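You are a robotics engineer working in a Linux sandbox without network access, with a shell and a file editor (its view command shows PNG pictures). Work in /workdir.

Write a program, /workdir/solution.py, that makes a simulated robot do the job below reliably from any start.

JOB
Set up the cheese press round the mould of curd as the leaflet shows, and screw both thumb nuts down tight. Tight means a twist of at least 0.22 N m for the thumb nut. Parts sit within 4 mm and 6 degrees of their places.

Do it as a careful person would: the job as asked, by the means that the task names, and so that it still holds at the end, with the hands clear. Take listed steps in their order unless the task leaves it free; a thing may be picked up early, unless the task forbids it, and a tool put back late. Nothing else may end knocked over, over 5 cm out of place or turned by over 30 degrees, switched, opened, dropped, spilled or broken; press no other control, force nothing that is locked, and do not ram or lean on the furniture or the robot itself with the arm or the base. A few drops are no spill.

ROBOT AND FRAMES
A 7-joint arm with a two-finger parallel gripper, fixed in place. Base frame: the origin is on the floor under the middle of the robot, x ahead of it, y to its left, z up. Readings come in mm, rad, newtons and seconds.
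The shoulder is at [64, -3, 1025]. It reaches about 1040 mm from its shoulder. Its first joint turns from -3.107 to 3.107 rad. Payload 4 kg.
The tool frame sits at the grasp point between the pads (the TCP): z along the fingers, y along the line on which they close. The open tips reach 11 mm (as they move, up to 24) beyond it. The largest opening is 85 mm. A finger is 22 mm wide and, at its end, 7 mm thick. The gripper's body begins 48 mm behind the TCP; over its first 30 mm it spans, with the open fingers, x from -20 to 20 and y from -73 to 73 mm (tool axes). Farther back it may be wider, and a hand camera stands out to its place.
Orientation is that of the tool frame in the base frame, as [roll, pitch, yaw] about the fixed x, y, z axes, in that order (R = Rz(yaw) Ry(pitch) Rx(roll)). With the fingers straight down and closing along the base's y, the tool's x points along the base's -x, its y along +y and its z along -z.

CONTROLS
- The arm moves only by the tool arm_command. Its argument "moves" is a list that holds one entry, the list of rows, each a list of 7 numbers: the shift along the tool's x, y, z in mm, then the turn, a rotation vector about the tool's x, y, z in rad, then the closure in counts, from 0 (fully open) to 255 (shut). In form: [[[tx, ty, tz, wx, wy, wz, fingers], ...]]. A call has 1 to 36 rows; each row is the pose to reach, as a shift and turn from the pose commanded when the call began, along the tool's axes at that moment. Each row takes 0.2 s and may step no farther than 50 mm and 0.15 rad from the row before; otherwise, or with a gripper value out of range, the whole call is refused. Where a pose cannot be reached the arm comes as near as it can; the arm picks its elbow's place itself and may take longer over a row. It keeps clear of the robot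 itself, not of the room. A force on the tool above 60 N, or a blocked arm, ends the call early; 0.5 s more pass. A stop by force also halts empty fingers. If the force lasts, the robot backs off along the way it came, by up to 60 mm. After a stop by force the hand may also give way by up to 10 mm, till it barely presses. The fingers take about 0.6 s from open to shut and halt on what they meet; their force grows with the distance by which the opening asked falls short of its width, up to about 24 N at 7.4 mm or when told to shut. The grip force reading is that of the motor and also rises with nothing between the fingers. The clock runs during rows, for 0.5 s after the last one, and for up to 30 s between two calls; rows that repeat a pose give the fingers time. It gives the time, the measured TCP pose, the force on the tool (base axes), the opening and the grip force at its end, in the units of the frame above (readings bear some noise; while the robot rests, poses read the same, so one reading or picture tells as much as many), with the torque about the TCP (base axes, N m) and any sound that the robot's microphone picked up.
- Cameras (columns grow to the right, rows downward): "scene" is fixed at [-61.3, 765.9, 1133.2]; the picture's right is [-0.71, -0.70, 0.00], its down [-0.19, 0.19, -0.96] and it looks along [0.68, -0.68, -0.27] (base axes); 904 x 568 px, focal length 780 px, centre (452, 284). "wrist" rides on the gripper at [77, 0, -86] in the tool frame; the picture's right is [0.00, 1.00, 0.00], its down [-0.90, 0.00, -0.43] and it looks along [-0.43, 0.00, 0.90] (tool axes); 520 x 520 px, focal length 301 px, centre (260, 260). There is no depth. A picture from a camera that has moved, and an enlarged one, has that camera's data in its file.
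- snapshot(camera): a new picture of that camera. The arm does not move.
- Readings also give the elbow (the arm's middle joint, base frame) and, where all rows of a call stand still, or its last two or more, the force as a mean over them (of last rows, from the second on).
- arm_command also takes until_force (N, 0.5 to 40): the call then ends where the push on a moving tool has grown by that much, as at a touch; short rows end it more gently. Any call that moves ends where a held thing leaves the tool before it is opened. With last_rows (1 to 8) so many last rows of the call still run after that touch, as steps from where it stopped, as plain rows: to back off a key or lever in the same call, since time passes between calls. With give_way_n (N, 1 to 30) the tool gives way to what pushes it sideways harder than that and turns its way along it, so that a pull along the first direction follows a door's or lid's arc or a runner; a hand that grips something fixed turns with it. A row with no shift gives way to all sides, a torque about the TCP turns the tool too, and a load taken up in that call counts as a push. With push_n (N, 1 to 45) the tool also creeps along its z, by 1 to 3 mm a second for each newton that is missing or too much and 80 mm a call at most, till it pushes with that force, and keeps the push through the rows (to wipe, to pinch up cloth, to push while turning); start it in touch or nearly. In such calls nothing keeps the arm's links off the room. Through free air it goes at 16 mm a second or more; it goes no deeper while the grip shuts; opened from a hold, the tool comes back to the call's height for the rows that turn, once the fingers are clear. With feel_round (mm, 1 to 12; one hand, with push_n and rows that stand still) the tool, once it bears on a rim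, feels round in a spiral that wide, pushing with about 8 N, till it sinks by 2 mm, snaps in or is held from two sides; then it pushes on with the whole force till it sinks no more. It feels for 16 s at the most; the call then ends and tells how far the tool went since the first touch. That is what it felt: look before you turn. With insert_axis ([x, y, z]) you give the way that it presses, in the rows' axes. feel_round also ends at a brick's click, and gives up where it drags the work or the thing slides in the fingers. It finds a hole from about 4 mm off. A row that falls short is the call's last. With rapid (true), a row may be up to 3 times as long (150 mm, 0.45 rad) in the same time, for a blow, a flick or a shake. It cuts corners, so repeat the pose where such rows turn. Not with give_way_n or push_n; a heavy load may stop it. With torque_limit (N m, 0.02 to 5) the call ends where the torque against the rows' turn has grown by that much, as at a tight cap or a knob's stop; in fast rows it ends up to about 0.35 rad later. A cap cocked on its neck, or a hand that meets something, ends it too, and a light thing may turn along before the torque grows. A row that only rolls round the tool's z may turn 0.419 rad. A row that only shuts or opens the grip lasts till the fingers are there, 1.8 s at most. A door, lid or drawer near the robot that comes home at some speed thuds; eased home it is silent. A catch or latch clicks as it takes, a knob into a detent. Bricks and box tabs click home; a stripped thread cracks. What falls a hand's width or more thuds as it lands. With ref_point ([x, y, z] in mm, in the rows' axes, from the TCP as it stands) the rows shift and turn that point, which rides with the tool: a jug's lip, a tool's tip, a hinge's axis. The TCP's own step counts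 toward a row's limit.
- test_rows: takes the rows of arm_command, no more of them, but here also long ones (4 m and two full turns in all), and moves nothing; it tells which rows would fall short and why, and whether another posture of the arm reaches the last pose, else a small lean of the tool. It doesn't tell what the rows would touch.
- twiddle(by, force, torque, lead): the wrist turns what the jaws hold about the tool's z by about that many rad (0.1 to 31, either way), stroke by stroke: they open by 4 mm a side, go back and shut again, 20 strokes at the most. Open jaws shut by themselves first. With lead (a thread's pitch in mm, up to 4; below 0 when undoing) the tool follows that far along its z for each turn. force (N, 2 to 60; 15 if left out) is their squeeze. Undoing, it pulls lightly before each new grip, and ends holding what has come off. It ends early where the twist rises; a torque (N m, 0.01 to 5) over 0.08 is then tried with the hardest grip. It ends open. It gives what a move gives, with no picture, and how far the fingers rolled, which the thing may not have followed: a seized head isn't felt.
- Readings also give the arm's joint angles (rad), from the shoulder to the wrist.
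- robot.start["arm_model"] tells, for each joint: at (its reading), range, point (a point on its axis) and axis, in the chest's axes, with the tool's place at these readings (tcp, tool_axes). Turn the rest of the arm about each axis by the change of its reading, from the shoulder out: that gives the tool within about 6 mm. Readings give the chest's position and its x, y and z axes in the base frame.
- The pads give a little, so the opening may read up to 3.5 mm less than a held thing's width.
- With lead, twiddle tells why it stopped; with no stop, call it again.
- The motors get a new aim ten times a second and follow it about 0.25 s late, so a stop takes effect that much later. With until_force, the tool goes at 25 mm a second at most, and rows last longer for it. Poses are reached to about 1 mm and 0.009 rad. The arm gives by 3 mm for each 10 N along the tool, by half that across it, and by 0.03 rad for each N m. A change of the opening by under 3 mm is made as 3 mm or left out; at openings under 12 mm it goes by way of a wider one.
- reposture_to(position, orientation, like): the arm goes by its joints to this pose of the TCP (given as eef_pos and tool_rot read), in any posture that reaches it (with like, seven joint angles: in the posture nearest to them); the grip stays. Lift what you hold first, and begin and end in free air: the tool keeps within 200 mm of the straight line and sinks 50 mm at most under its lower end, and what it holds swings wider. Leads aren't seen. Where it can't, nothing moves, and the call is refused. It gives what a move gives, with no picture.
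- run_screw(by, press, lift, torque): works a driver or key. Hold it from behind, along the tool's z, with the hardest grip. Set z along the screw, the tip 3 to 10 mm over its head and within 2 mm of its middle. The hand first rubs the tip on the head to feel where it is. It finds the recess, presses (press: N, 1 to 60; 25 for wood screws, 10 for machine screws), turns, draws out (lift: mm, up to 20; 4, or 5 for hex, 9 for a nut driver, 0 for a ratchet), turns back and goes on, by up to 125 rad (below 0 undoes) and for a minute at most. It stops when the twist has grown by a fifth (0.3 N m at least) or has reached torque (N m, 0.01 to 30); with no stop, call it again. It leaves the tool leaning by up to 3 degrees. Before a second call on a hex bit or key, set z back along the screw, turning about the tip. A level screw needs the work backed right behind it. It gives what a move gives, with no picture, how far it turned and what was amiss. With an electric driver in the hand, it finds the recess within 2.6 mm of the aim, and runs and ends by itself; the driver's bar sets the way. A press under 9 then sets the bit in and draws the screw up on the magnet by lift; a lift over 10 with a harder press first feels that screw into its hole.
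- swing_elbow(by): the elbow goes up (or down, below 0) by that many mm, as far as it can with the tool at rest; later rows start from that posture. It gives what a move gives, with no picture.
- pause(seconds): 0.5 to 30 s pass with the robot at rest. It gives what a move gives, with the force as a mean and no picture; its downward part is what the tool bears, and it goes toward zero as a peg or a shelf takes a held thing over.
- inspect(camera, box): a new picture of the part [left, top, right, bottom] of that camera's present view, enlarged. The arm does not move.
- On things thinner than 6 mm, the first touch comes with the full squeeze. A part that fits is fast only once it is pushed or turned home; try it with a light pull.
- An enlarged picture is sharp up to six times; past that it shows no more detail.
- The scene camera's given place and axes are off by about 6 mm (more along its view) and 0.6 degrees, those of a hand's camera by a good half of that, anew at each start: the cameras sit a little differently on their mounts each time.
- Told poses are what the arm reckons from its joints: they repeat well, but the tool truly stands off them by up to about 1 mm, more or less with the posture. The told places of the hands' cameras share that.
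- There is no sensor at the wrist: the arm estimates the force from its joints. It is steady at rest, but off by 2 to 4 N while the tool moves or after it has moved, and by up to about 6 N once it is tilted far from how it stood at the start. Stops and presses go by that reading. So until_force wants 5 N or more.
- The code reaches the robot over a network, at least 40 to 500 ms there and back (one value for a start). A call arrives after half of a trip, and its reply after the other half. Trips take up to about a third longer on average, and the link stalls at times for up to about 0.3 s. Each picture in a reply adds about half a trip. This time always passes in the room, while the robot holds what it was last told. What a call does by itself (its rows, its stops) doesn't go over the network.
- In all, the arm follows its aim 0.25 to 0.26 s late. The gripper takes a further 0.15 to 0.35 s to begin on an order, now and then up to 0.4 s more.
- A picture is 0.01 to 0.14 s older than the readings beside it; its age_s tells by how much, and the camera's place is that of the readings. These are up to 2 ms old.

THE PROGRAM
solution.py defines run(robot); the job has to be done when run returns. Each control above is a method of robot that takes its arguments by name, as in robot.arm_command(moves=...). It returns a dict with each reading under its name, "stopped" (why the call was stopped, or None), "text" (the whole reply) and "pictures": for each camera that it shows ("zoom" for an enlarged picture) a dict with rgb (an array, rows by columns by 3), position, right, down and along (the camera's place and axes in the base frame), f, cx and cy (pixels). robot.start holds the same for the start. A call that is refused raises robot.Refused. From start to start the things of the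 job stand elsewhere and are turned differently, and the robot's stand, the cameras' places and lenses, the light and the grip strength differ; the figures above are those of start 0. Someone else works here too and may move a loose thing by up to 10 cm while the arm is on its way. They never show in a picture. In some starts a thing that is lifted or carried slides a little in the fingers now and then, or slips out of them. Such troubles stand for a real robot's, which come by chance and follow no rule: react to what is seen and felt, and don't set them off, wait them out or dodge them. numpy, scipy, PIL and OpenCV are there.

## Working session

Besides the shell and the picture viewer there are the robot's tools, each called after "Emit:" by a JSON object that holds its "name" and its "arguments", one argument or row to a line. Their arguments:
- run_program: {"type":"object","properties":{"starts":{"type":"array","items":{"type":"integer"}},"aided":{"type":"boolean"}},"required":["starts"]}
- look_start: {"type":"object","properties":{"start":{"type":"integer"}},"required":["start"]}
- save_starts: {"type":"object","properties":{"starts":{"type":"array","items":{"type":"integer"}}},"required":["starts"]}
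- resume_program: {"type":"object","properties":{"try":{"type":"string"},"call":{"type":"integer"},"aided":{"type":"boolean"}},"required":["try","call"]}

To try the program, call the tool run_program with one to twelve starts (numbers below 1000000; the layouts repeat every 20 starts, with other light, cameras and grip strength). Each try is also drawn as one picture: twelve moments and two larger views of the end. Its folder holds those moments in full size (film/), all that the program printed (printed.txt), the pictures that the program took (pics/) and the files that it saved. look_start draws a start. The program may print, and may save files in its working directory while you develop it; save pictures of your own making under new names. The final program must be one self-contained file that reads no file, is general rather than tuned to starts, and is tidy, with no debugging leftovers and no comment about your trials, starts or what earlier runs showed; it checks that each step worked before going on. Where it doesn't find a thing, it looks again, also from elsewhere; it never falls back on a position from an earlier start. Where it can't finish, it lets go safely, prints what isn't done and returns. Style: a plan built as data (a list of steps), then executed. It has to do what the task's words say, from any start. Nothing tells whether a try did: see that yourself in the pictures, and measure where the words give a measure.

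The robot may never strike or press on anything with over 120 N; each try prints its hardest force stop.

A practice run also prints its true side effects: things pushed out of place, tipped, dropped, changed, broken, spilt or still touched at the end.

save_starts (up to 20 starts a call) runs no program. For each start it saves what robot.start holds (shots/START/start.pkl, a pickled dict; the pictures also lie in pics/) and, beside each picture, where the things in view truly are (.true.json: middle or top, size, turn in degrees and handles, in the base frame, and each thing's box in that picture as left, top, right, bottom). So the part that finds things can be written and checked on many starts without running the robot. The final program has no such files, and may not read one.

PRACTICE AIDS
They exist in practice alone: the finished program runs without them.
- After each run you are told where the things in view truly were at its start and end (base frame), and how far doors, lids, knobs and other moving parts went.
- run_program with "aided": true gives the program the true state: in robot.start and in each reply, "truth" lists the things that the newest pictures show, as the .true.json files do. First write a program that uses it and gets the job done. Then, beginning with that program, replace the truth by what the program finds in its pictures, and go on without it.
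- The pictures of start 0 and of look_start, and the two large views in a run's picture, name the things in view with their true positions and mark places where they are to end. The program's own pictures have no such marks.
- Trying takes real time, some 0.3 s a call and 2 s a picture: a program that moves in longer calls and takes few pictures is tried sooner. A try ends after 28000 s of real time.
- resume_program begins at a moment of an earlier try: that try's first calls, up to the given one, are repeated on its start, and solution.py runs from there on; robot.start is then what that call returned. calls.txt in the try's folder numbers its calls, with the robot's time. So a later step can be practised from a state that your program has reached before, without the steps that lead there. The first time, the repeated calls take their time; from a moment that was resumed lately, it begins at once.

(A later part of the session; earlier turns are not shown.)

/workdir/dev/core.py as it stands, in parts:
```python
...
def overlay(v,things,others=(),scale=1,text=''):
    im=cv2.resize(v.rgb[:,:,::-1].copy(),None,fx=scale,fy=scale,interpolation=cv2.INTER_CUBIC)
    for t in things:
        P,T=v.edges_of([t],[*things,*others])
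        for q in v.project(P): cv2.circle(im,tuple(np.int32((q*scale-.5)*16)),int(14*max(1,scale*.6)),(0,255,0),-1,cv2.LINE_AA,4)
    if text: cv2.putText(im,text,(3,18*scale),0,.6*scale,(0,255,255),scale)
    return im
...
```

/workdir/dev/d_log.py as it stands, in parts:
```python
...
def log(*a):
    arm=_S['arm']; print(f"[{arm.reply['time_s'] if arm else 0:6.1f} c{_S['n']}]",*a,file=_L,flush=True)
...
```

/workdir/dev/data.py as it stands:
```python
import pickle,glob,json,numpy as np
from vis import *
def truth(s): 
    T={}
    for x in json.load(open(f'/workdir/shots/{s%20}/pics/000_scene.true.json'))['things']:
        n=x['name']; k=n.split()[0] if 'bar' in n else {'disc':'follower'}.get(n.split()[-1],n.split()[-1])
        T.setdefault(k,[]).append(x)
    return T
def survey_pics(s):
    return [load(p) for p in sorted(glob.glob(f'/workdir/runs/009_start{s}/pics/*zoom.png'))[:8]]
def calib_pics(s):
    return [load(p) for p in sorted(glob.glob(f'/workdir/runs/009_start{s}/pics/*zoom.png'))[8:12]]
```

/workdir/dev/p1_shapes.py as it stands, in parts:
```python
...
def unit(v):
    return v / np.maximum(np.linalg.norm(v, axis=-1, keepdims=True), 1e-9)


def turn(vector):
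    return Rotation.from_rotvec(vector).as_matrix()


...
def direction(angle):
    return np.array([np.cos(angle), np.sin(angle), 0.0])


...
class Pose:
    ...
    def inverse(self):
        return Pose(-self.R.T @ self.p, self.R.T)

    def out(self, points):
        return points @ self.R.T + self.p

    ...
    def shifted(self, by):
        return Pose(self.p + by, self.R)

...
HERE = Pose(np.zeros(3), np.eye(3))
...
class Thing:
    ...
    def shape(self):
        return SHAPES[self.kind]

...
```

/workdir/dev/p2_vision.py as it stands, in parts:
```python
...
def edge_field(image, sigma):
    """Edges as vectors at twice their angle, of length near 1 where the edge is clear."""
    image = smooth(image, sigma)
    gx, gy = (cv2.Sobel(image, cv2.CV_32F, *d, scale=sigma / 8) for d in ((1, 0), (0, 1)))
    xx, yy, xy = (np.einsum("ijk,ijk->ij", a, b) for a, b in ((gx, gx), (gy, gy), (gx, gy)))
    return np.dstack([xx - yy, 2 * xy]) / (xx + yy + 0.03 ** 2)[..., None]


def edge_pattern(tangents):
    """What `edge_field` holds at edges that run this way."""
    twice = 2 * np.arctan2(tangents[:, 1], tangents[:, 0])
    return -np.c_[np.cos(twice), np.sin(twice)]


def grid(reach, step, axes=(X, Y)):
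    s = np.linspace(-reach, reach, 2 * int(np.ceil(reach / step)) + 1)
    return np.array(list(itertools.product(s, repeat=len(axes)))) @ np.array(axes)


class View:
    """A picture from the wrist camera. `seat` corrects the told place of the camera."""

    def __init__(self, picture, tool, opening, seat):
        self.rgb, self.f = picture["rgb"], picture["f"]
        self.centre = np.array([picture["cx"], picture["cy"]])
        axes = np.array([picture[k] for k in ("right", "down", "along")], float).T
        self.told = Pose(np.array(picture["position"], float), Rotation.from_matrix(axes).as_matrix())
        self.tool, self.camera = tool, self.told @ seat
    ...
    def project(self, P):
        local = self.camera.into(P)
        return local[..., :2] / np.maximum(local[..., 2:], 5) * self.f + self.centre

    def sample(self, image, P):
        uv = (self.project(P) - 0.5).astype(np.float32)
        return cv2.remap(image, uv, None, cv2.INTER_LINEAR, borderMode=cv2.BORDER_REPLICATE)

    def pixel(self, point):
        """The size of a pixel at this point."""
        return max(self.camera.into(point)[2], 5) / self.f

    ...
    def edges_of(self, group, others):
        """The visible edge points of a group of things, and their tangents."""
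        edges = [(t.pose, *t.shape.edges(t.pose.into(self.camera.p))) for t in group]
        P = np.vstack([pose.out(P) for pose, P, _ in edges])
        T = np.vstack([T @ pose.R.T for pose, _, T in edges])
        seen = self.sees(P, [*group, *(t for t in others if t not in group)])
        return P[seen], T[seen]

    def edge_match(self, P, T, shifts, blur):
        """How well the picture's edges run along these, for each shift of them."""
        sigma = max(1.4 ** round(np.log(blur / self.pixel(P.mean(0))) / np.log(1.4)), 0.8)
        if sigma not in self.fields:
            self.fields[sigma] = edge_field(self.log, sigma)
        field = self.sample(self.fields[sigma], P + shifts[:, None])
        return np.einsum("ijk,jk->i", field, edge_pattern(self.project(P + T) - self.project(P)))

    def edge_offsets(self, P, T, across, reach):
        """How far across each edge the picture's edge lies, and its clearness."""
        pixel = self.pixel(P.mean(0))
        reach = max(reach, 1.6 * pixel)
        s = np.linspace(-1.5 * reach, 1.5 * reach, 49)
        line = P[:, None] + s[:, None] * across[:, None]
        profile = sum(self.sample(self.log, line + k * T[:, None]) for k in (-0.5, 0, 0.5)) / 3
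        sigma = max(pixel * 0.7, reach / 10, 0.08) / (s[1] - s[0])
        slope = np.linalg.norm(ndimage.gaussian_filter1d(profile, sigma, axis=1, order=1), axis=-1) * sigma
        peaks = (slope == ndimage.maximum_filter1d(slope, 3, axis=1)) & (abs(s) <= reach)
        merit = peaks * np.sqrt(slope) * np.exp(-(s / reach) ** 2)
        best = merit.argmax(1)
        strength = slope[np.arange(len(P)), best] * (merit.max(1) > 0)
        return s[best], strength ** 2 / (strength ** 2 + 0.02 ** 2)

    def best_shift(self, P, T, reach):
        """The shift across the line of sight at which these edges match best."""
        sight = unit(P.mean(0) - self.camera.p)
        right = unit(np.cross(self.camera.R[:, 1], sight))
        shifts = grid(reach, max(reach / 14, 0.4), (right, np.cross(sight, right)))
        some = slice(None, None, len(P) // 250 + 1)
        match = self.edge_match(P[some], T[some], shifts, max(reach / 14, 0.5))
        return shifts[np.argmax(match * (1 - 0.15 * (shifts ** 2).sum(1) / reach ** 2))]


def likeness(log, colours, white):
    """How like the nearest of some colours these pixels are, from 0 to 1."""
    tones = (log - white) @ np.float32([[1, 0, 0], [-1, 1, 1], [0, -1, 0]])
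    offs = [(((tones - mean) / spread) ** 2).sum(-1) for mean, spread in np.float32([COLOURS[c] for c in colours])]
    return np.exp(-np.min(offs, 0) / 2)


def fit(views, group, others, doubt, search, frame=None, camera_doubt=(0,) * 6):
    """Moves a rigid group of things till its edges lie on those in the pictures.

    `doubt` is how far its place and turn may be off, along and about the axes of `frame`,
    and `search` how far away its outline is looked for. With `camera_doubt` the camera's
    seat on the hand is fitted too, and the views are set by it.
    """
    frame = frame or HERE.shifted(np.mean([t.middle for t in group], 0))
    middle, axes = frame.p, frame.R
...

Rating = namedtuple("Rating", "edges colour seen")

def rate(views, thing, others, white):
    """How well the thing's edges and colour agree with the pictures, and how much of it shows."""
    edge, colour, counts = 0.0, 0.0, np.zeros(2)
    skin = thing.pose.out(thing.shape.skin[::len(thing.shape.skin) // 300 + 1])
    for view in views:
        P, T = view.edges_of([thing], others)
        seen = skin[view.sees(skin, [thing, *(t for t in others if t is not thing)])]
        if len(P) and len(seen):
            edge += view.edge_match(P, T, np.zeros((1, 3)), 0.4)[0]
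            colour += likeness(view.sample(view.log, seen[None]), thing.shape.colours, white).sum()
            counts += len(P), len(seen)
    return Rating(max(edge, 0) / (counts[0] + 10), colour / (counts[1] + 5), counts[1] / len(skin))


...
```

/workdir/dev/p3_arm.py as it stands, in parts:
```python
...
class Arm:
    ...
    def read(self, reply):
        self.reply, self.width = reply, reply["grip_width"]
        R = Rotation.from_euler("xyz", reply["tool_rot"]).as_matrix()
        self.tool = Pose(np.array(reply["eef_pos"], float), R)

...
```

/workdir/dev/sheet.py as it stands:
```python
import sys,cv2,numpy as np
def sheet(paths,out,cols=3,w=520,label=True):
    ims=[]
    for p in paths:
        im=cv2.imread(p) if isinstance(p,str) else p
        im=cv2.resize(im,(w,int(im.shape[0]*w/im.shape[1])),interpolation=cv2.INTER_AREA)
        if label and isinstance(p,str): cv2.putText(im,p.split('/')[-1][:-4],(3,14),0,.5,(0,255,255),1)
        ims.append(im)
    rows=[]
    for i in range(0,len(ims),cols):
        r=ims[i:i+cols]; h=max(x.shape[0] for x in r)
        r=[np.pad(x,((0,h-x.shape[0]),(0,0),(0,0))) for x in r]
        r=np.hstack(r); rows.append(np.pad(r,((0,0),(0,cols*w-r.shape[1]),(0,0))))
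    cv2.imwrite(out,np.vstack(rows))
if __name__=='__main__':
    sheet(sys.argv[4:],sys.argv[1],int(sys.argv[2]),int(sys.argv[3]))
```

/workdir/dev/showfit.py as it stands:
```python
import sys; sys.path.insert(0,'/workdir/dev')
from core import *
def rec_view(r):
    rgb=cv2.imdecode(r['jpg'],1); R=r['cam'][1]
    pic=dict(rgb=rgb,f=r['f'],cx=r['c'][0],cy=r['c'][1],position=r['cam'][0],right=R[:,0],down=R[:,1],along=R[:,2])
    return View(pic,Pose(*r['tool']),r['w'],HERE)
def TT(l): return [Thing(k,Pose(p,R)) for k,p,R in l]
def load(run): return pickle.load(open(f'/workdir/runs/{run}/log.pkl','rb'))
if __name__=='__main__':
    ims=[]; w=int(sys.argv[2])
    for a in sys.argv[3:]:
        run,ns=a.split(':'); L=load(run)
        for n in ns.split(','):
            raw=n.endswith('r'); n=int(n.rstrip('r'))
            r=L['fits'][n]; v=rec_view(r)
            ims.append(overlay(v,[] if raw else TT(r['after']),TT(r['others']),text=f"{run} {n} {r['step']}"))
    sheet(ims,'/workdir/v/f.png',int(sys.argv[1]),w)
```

View /workdir/v/f.png

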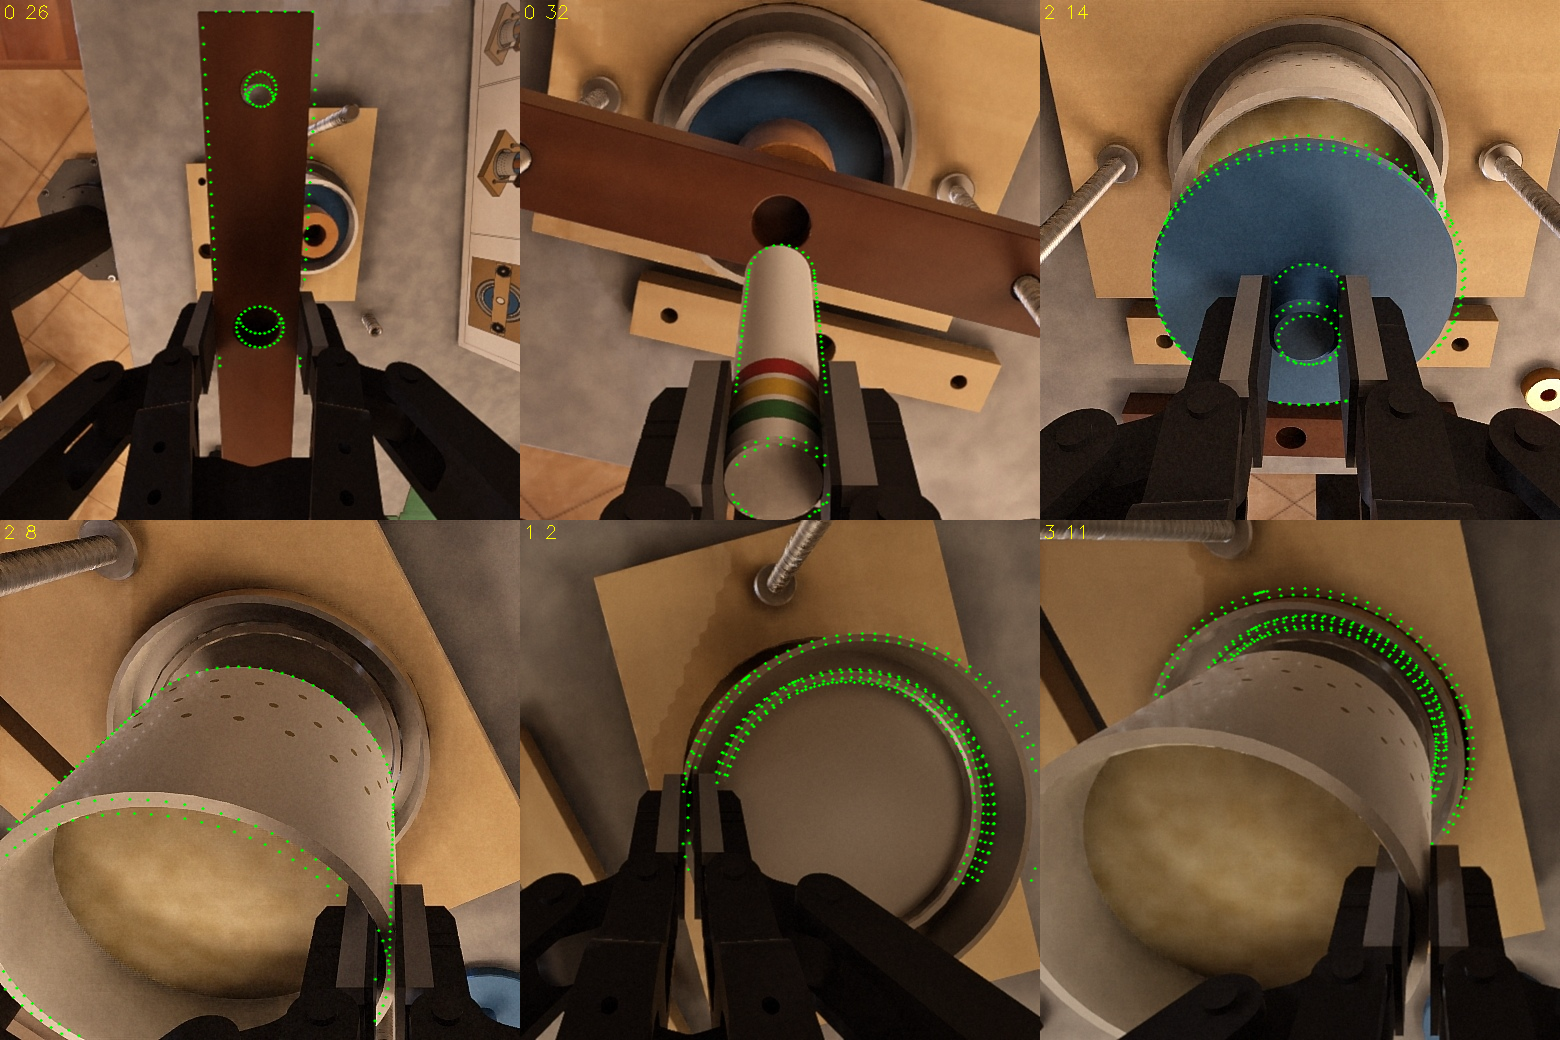

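```bash
cd /workdir/dev; cp p2_vision.py old_p2.txt; python3 - <<'E'
s=open('p2_vision.py').read()
a=s.index('def grid('); b=s.index('class View:')
s=s[:a]+s[b:]
a=s.index('    def edge_match('); b=s.index('    def edge_offsets(')
s=s[:a]+'''    def edge_match(self, P, T, moved, blur):
        """How well the picture's edges run along these, for each set of moved points."""
        sigma = max(1.4 ** round(np.log(blur / self.pixel(P.mean(0))) / np.log(1.4)), 0.8)
        if sigma not in self.fields:
            self.fields[sigma] = edge_field(self.log, sigma)
        pattern = edge_pattern(self.project(P + T) - self.project(P))
        return np.einsum("ijk,jk->i", self.sample(self.fields[sigma], moved), pattern)

'''+s[b:]
a=s.index('    def best_shift('); b=s.index('def likeness(')
s=s[:a].rstrip()+'\n\n\n'+s[b:]
a=s.index('def fit('); b=s.index('Rating = ')
s=s[:a]+'''def motions(view, P, frame, doubt):
    """How the points move before the camera as each of the twelve unknowns of a fit changes."""
    parts = []
    for sign, pose in ((1, frame), (-1, view.camera)):
        axes = sign * pose.R.T[:, None]
        parts += [axes + 0 * P, np.cross(axes, P - pose.p)]
    return np.vstack(parts) * doubt[:, None, None]


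def search(edges, frame, doubt):
    """The change, in units of the doubt, that matches best: tried at random, ever more finely."""
    skip = sum(len(P) for _, P, _ in edges) // (150 + 25 * len(edges)) + 1
    edges = [(view, P[::skip], T[::skip], motions(view, P[::skip], frame, doubt)) for view, P, T in edges]
    reach = np.mean([np.sqrt((moves ** 2).sum((0, 2)).mean()) for *_, moves in edges])
    best, chance, count = np.zeros((1, 12)), np.random.default_rng(0), 70 * np.count_nonzero(doubt) ** 2
    for size in (0.6, 0.25, 0.1, 0.05):
        tries = best[chance.integers(len(best), size=min(count, 1500))]
        tries = np.vstack([best, np.clip(tries + size * chance.normal(size=tries.shape), -1.2, 1.2) * (doubt > 0)])
        match = sum(view.edge_match(P, T, P + np.tensordot(tries, moves, 1), max(reach * size / 6, 0.35))
                    for view, P, T, moves in edges)
        best = tries[np.argsort(-match * (1 - 0.04 * (tries ** 2).sum(1)))[:15]]
    return best[0]


def refinement(edges, frame, doubt, reach):
    """The change, in units of the doubt, that lays the edges on those seen within reach."""
    rows = []
    for view, P, T in edges:
        across = unit(np.cross(T, P - view.camera.p))
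        slopes = (motions(view, P, frame, doubt) * across).sum(2).T
        rows.append(np.column_stack([slopes, *view.edge_offsets(P, T, across, reach)]))
    rows, step = np.vstack(rows), np.zeros(12)
    A, offset, clearness = rows[:, :12], rows[:, 12], rows[:, 13]
    for spread in (1.0, 0.6, 0.4, 0.3):
        weight = clearness / (1 + ((offset - A @ step) / (spread * reach)) ** 2) ** 2
        step = np.linalg.solve(A.T * weight @ A + 4 * np.eye(12), A.T * weight @ offset)
    return step


def fit(views, group, others, doubt, frame=None, camera_doubt=(0,) * 6):
    """Moves a rigid group of things till its edges lie on those in the pictures.

    `doubt` is how far its place and turn may be off, along and about the axes of `frame`.
    With `camera_doubt` the camera's seat on the hand is fitted too, and the views are set by it.
    """
    doubt = np.r_[doubt, camera_doubt]
    frame = frame or HERE.shifted(np.mean([t.middle for t in group], 0))
    for reaches in ([None], [1.0, 0.8, 0.6, 0.45]):
        edges = [(view, *view.edges_of(group, others)) for view in views]
        edges = [e for e in edges if len(e[1]) > 8]
        for reach in reaches if edges else []:
            step = doubt * (refinement(edges, frame, doubt, reach) if reach else search(edges, frame, doubt))
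            change = frame @ Pose(step[:3], turn(step[3:6])) @ frame.inverse()
            edges = [(view, change.out(P), T @ change.R.T) for view, P, T in edges]
            for thing in group:
                thing.pose = change @ thing.pose
            for view in views:
                view.camera = view.camera @ Pose(step[6:9], turn(step[9:]))


'''+s[b:]
s=s.replace("view.edge_match(P, T, np.zeros((1, 3)), 0.4)[0]","view.edge_match(P, T, P[None], 0.4)[0]")
open('p2_vision.py','w').write(s)
E
cat > t10.py <<'E'
from showfit import *
rng=np.random.default_rng(1); ims=[]
for s in range(4):
    L=load(f'011_start{s}')
    for n,r in enumerate(L['fits']):
        if 'sight' not in r['who']: continue
        v=rec_view(r); g=TT(r['group']); o=TT(r['others']); k=g[0].kind
        T={'base':'press base','follower':'disc','dark bar':'dark','pale bar':'pale','spring':'coil','rod':'press base'}.get(k,k)
        def err(t):
            c=min([x for x in r['truth'] if T in x['name']],key=lambda x:np.linalg.norm(x['centre']-t.middle))
            if k=='rod': return min((t.middle-c['centre']-sg*85*direction(np.radians(c['yaw'])) for sg in(1,-1)),key=np.linalg.norm)[:2],0
            return (t.middle-c['centre'])[:2+(k!='base')],c['tilt']
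        if r['search']==8:
            wall=k in('pan','mould'); F=Pose(v.tool.out(Z*15),v.tool.R); res=[]; t0=time.time()
            d=np.array([9 if wall else 5,1,5,.08 if wall else .01,.08,0 if g[0].shape.round else .008])
            for i in range(5):
                g=TT(r['group']); x=rng.uniform(-.6,.6,6)*d*(i>0); g[0].pose=F@Pose(x[:3],turn(x[3:]))@F.inverse()@g[0].pose
                fit([v],g,o,d,F); res.append((*g[0].pose.p,rate([v],g[0],o,L['white']).edges))
                if i==0: g0=g[0]
            res=np.array(res)
            print(s,n,k,'hand',*err(g0),'tilt',round(np.degrees(g0.pose.tilt),1),'scores',res[:,3],'sd',res[:,:3].std(0),'%.2fs'%((time.time()-t0)/5))
            if k=='pan': ims.append(overlay(v,[g0],o))
sheet(ims,'/workdir/v/f.png',4,400)
E
python3 t10.py
```

```text
0 2 pan hand [-1.12 -0.02 -1.01] 1 tilt 1.1 scores [0.73 0.73 0.72 0.73 0.73] sd [0.05 0.08 0.28] 0.10s
0 8 mould hand [-0.03  0.26 -0.46] 1 tilt 0.7 scores [0.73 0.73 0.73 0.72 0.73] sd [0.01 0.   0.02] 0.07s
0 14 follower hand [ 0.6   0.14 -0.73] 0 tilt 0.2 scores [0.78 0.78 0.78 0.78 0.78] sd [0.01 0.02 0.02] 0.06s
0 20 block hand [1.07 0.86 0.12] 1 tilt 0.4 scores [0.77 0.77 0.77 0.77 0.77] sd [0.01 0.03 0.01] 0.06s
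0 26 dark bar hand [-0.63  0.72 -0.24] 1 tilt 1.0 scores [0.67 0.69 0.66 0.66 0.66] sd [0.2  0.02 0.12] 0.06s
0 32 post hand [ 0.29  1.05 -0.42] 0 tilt 0.2 scores [0.61 0.6  0.62 0.6  0.61] sd [0.04 0.05 0.14] 0.05s
0 38 seat hand [-0.6   0.26 -0.4 ] 0 tilt 0.2 scores [0.72 0.72 0.72 0.72 0.72] sd [0.01 0.02 0.04] 0.07s
1 2 pan hand [ 1.41  0.13 -1.83] 6 tilt 4.5 scores [0.78 0.77 0.78 0.78 0.6 ] sd [0.76 0.15 1.32] 0.10s
1 8 mould hand [ 0.49  0.01 -0.4 ] 1 tilt 0.9 scores [0.79 0.8  0.8  0.8  0.79] sd [0.01 0.   0.02] 0.07s
1 14 follower hand [ 0.87 -0.63 -0.8 ] 0 tilt 0.2 scores [0.77 0.77 0.77 0.77 0.77] sd [0.01 0.02 0.04] 0.07s
1 20 block hand [0.8  0.25 0.01] 0 tilt 0.2 scores [0.78 0.78 0.78 0.78 0.78] sd [0.01 0.03 0.01] 0.05s
1 26 dark bar hand [0.43 0.1  0.03] 0 tilt 0.7 scores [0.72 0.72 0.73 0.7  0.7 ] sd [0.07 0.06 0.04] 0.06s
1 32 post hand [ 1.49 -0.12  0.13] 0 tilt 0.0 scores [0.66 0.66 0.65 0.65 0.66] sd [0.06 0.06 0.26] 0.05s
1 38 seat hand [ 0.4   0.42 -0.06] 0 tilt 0.8 scores [0.73 0.74 0.73 0.74 0.74] sd [0.01 0.02 0.02] 0.07s
2 2 pan hand [0.84 0.55 0.03] 0 tilt 0.1 scores [0.77 0.73 0.77 0.77 0.77] sd [0.86 0.03 0.84] 0.10s
2 8 mould hand [1.23 0.4  0.4 ] 1 tilt 0.6 scores [0.72 0.73 0.5  0.54 0.49] sd [0.59 0.37 1.23] 0.07s
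2 14 follower hand [ 1.28  0.68 -0.14] 0 tilt 0.3 scores [0.77 0.77 0.76 0.77 0.76] sd [0.   0.02 0.01] 0.06s
2 20 block hand [1.84 0.64 0.63] 0 tilt 0.1 scores [0.78 0.78 0.78 0.78 0.78] sd [0.   0.02 0.  ] 0.05s
2 26 dark bar hand [ 1.21  1.2  -0.27] 0 tilt 0.6 scores [0.74 0.74 0.74 0.73 0.74] sd [0.05 0.   0.03] 0.06s
2 32 post hand [ 1.72  1.11 -4.17] 0 tilt 2.5 scores [0.47 0.49 0.59 0.48 0.51] sd [0.87 0.22 2.03] 0.04s
2 38 seat hand [1.12 1.39 0.31] 2 tilt 0.1 scores [0.73 0.73 0.73 0.74 0.73] sd [0.11 0.14 0.26] 0.07s
3 2 pan hand [ 1.12  0.07 -1.87] 3 tilt 1.9 scores [0.77 0.78 0.77 0.77 0.78] sd [0.09 0.02 0.12] 0.09s
3 8 mould hand [-1.26  0.47  1.12] 1 tilt 0.8 scores [0.76 0.76 0.76 0.76 0.76] sd [0.   0.   0.02] 0.07s
3 10 mould hand [-1.28  0.44  1.32] 1 tilt 0.8 scores [0.77 0.77 0.77 0.77 0.77] sd [0.01 0.01 0.02] 0.07s
```

```bash
cd /workdir/dev; cat > t12.py <<'E'
from showfit import *
import core
def mk(sizes,count,keep,restarts,div,floor=.35):
    def search(edges, frame, doubt):
        skip = sum(len(P) for _, P, _ in edges) // (150 + 25 * len(edges)) + 1
        edges = [(view, P[::skip], T[::skip], motions(view, P[::skip], frame, doubt)) for view, P, T in edges]
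        reach = np.mean([np.sqrt((moves ** 2).sum((0, 2)).mean()) for *_, moves in edges])
        chance=np.random.default_rng(0); res=[]
        for _ in range(restarts):
            best = np.zeros((1, 12))
            for size in sizes:
                tries = best[chance.integers(len(best), size=count)]
                tries = np.vstack([best, np.clip(tries + size * chance.normal(size=tries.shape), -1.2, 1.2) * (doubt > 0)])
                match = sum(view.edge_match(P, T, P + np.tensordot(tries, moves, 1), max(reach * size / div, floor)) for view, P, T, moves in edges)* (1 - 0.04 * (tries ** 2).sum(1))
                best = tries[np.argsort(-match )[:keep]]
            res.append((match.max(),best[0]))
        return max(res,key=lambda x:x[0])[1]
    return search
cases=[]
for s,n in[(2,32),(2,8),(1,2),(2,2),(0,32),(1,32),(0,26),(0,2),(3,8)]:
    L=load(f'011_start{s}'); r=L['fits'][n]; cases.append((r,rec_view(r),L['white']))
for name,args in dict(a=((.6,.25,.1,.05),1500,15,1,6),b=((.6,.25,.1,.05),1500,15,1,12),c=((.6,.35,.2,.12,.07,.04),1500,40,1,8),d=((.6,.25,.1,.05),700,8,4,6),e=((.6,.25,.1,.05),700,8,4,12),f=((.6,.3,.15,.08,.04),500,10,6,12),g=((.6,.3,.15,.08,.04),500,10,6,24)).items():
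    core.search=mk(*args); rng=np.random.default_rng(1); out=[]; t0=time.time()
    for r,v,white in cases:
        o=TT(r['others']); g=TT(r['group']); k=g[0].kind; wall=k in('pan','mould'); F=Pose(v.tool.out(Z*15),v.tool.R); res=[]
        d=np.array([9 if wall else 5,1,5,.08 if wall else .01,.08,0 if g[0].shape.round else .008])
        for i in range(12):
            g=TT(r['group']); x=rng.uniform(-.7,.7,6)*d*(i>0); g[0].pose=F@Pose(x[:3],turn(x[3:]))@F.inverse()@g[0].pose
            fit([v],g,o,d,F); res.append(rate([v],g[0],o,white).edges)
        res=np.array(res); out.append(f'{(res<res.max()-.045).sum()}/{res.max():.2f}')
    print(name,out,round((time.time()-t0)/108,2))
E
python3 t12.py
```

```text
a ['6/0.61', '10/0.72', '5/0.78', '1/0.77', '0/0.62', '0/0.66', '0/0.69', '1/0.73', '0/0.76'] 0.07
b ['1/0.61', '6/0.73', '6/0.78', '1/0.77', '0/0.63', '0/0.66', '0/0.69', '1/0.73', '0/0.76'] 0.07
c ['1/0.61', '5/0.73', '5/0.78', '1/0.77', '0/0.62', '0/0.66', '0/0.69', '0/0.73', '0/0.76'] 0.08
d ['4/0.61', '7/0.73', '5/0.79', '2/0.77', '0/0.62', '0/0.66', '0/0.69', '0/0.73', '0/0.76'] 0.1
e ['1/0.61', '5/0.73', '5/0.78', '1/0.77', '0/0.62', '0/0.66', '0/0.69', '0/0.74', '0/0.76'] 0.09
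f ['1/0.61', '5/0.73', '5/0.78', '1/0.77', '0/0.62', '0/0.66', '0/0.69', '0/0.73', '0/0.76'] 0.11
g ['1/0.61', '4/0.73', '5/0.78', '1/0.77', '0/0.62', '0/0.66', '0/0.69', '0/0.73', '0/0.76'] 0.11
```

```bash
cd /workdir/dev; cat > t13.py <<'E'
from showfit import *
ims=[]
for s,n in[(2,8),(1,2)]:
    L=load(f'011_start{s}'); r=L['fits'][n]; v=rec_view(r); white=L['white']; rng=np.random.default_rng(1)
    o=TT(r['others']); g=TT(r['group']); k=g[0].kind; F=Pose(v.tool.out(Z*15),v.tool.R); p0=g[0].pose
    d=np.array([9,1,5,.08,.08,0])
    for i in range(10):
        g=TT(r['group']); x=rng.uniform(-.7,.7,6)*d*(i>0); g[0].pose=F@Pose(x[:3],turn(x[3:]))@F.inverse()@g[0].pose; n0=len(v.edges_of(g,o)[0])
        fit([v],g,o,d,F); c=F.inverse()@g[0].pose@p0.inverse()@F; sc=rate([v],g[0],o,white).edges
        print(k,x,'->',c.p,Rotation.from_matrix(c.R).as_rotvec(),'%.2f'%sc,n0,len(v.edges_of(g,o)[0]))
        if i<3: ims.append(overlay(v,g,o,text='%.2f'%sc))
sheet(ims,'/workdir/v/f.png',3,520)
E
python3 t13.py
```

```text
mould [ 0.  0. -0.  0. -0. -0.] -> [ 1.56  2.12 -0.3 ] [ 0.01 -0.01 -0.  ] 0.72 166 160
mould [ 4.13 -0.13  0.35 -0.05  0.03  0.  ] -> [ 0.41 -0.32  0.43] [-0.03  0.01 -0.  ] 0.48 178 172
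mould [-2.15  0.4  -1.38 -0.01 -0.04 -0.  ] -> [ 0.31 -0.26  0.52] [-0.03  0.01  0.  ] 0.49 157 173
mould [-3.74 -0.33  1.75 -0.02 -0.    0.  ] -> [ 0.38 -0.02  0.71] [-0.03  0.    0.  ] 0.50 174 173
mould [ 5.82  0.31  0.29 -0.02 -0.04  0.  ] -> [ 0.29 -0.24  0.54] [-0.03  0.01  0.  ] 0.49 170 174
mould [ 0.2  -0.54  0.86  0.03  0.01  0.  ] -> [ 0.22 -0.42  0.62] [-0.03  0.01 -0.  ] 0.49 158 172
mould [-5.8   0.04 -0.28 -0.05  0.02  0.  ] -> [0.82 1.11 1.64] [-0. -0. -0.] 0.53 166 167
mould [ 1.17 -0.34  2.38  0.    0.    0.  ] -> [ 0.32 -0.35  0.5 ] [-0.03  0.01  0.  ] 0.48 172 172
mould [-4.44  0.45  1.28  0.03 -0.03  0.  ] -> [ 1.58  2.12 -0.26] [ 0.01 -0.01 -0.  ] 0.73 162 160
mould [-3.89 -0.59  2.49  0.04  0.04 -0.  ] -> [0.27 0.31 2.54] [-0.02  0.   -0.  ] 0.49 161 175
pan [ 0.  0. -0.  0. -0. -0.] -> [-9.31  0.74 -1.25] [ 0.08 -0.01  0.  ] 0.78 367 395
pan [ 4.13 -0.13  0.35 -0.05  0.03  0.  ] -> [-6.86 -0.2   0.73] [ 0.01 -0.05 -0.  ] 0.58 355 352
pan [-2.15  0.4  -1.38 -0.01 -0.04 -0.  ] -> [-9.42  0.72 -0.52] [ 0.08 -0.01 -0.  ] 0.77 349 394
pan [-3.74 -0.33  1.75 -0.02 -0.    0.  ] -> [-9.62 -0.24  0.36] [0.06 0.   0.  ] 0.74 355 384
pan [ 5.82  0.31  0.29 -0.02 -0.04  0.  ] -> [-5.04  0.11 -0.29] [ 0.01 -0.1  -0.  ] 0.56 361 352
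pan [ 0.2  -0.54  0.86  0.03  0.01  0.  ] -> [-9.41  0.67 -1.02] [ 0.08 -0.01  0.  ] 0.78 380 394
pan [-5.8   0.04 -0.28 -0.05  0.02  0.  ] -> [-9.6   0.41  0.99] [ 0.06 -0.01  0.  ] 0.77 335 397
pan [ 1.17 -0.34  2.38  0.    0.    0.  ] -> [-9.43  0.45  0.25] [ 0.07 -0.01 -0.  ] 0.76 380 397
pan [-4.44  0.45  1.28  0.03 -0.03  0.  ] -> [-9.45  0.71 -1.18] [ 0.08 -0.01 -0.  ] 0.78 386 393
pan [-3.89 -0.59  2.49  0.04  0.04 -0.  ] -> [-9.39  0.68 -1.15] [ 0.08 -0.    0.  ] 0.79 401 394
```

View /workdir/v/f.png

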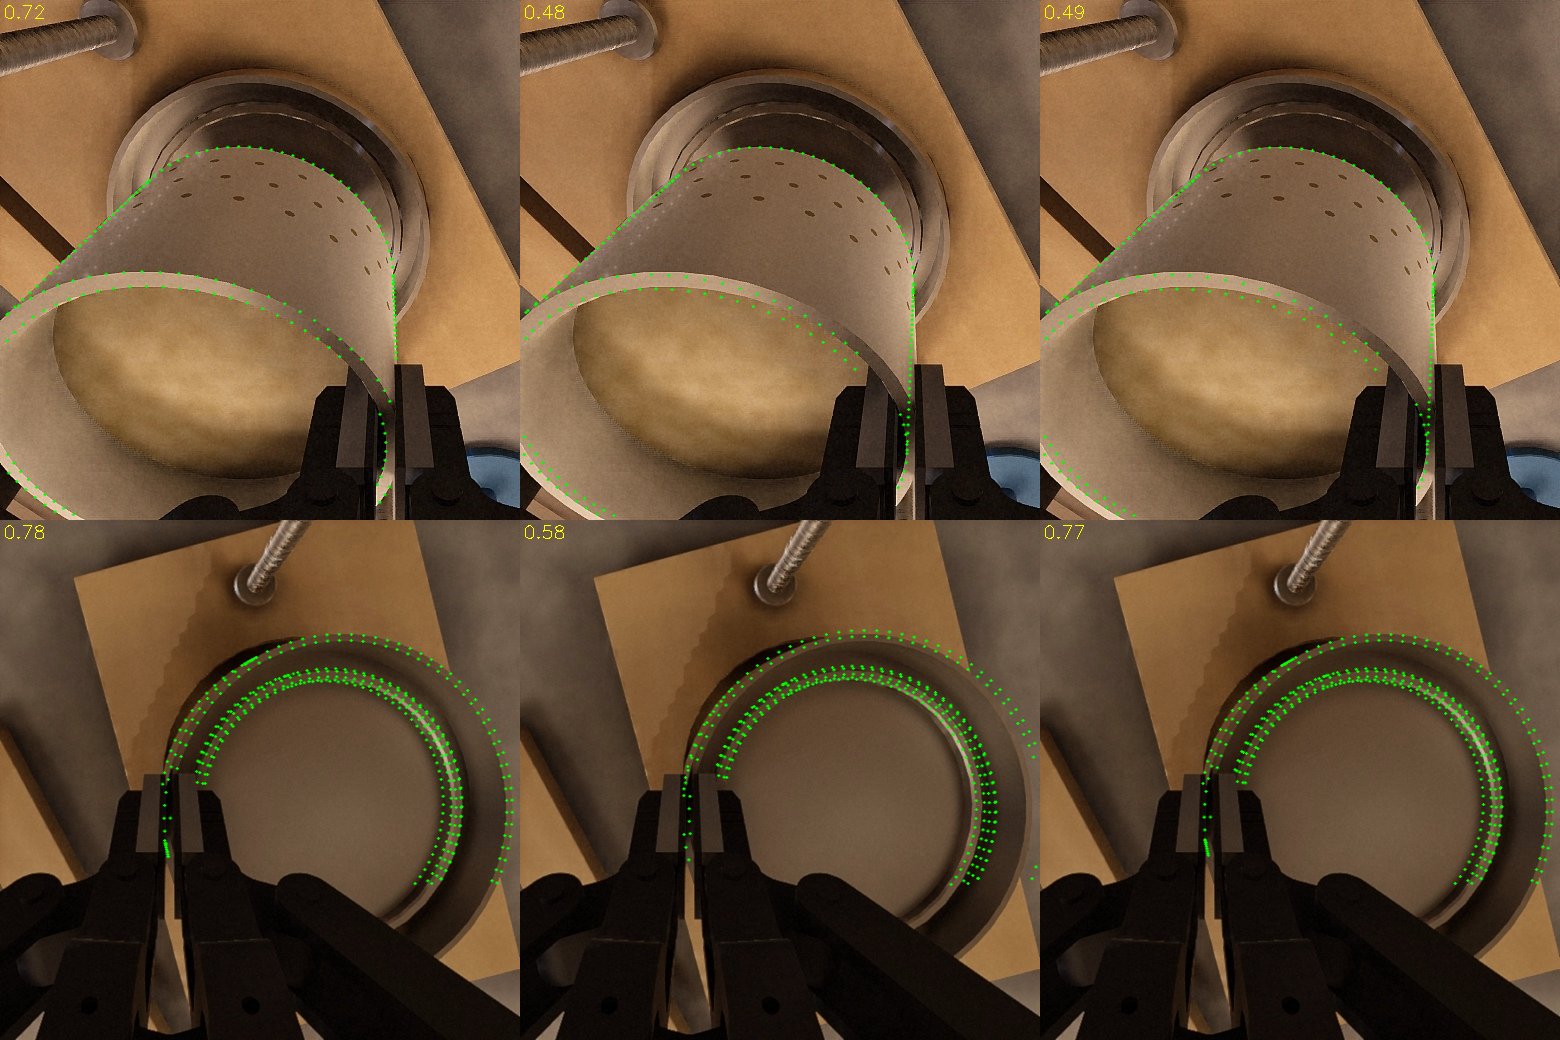

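```bash
cd /workdir/dev; python3 - <<'E'
s=open('p2_vision.py').read()
a=s.index('    best, chance, count = np.zeros'); b=s.index('def refinement(')
s=s[:a]+'''    unknowns, chance, results = np.count_nonzero(doubt), np.random.default_rng(0), []
    for _ in range(min(unknowns - 1, 5) or 1):
        best = np.zeros((1, 12))
        for size in (0.6, 0.3, 0.15, 0.08, 0.04):
            tries = best[chance.integers(len(best), size=min(30 * unknowns ** 2, 750))]
            tries = np.clip(tries + size * chance.normal(size=tries.shape), -1.2, 1.2) * (doubt > 0)
            tries, blur = np.vstack([best, tries]), max(reach * size / 14, 0.35)
            match = sum(view.edge_match(P, T, P + np.tensordot(tries, moves, 1), blur) for view, P, T, moves in edges)
            match *= 1 - 0.04 * (tries ** 2).sum(1)
            best = tries[np.argsort(-match)[:10]]
        results.append((match.max(), best[0]))
    return max(results, key=lambda result: result[0])[1]


'''+s[b:]
open('p2_vision.py','w').write(s)
E
cat t6.py; cat d_survey.py; ls ../runs/010_start0 ../runs/010_start0/pics | head -50
```

```text
from core import *
import sys
def views(s,run='010'):
    L=pickle.load(open(f'/workdir/runs/{run}_start{s}/log.pkl','rb')); seat=Pose(*L['seat'])
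    return L,[mkview(vis.load(p),seat=seat) for p in sorted(glob.glob(f'/workdir/runs/{run}_start{s}/pics/*zoom.png'))[:11]]
if __name__=='__main__':
  for s in (13,15,18):
    L,V=views(s); M=Map(V,L['white']); T=true_things(s)
    for kind in ('mould','pan'):
        t=[t for t in T if t.kind==kind][0]; print(s,kind,t.pose.p,rate(V,t,[],L['white']))
        for g in M.guesses(kind,12):
            p=g.pose.p.copy(); fit(V,[g],[],doubt_on_table(g),4); print('   ',p[:2],g.pose.p[:2],np.array(rate(V,g,[],L['white']))) if np.linalg.norm(p-t.pose.p)<30 else print('.',end='')

import pickle,time
def run(robot):
    t0=time.time()
    arm=Arm(robot); b=Bench(arm); arm.unwind()
    b.survey()
    print(len(b.loose),len(b.clutter),arm.reply['time_s'],time.time()-t0)
    pickle.dump(dict(things=[(t.kind,t.pose.p,t.pose.R) for t in b.things],clutter=b.clutter,seat=(arm.camera_seat.p,arm.camera_seat.R),white=b.white),open('log.pkl','wb'))
../runs/010_start0:
calls.txt
film
film.png
log.pkl
pics
printed.txt
solution.py

../runs/010_start0/pics:
000_scene.json
000_scene.png
000_wrist.json
000_wrist.png
006_zoom.json
006_zoom.png
008_zoom.json
008_zoom.png
011_zoom.json
011_zoom.png
013_zoom.json
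013_zoom.png
015_zoom.json
015_zoom.png
018_zoom.json
018_zoom.png
020_zoom.json
020_zoom.png
022_zoom.json
022_zoom.png
025_zoom.json
025_zoom.png
027_zoom.json
027_zoom.png
029_zoom.json
029_zoom.png
033_zoom.json
033_zoom.png
035_zoom.json
035_zoom.png
038_zoom.json
038_zoom.png
```

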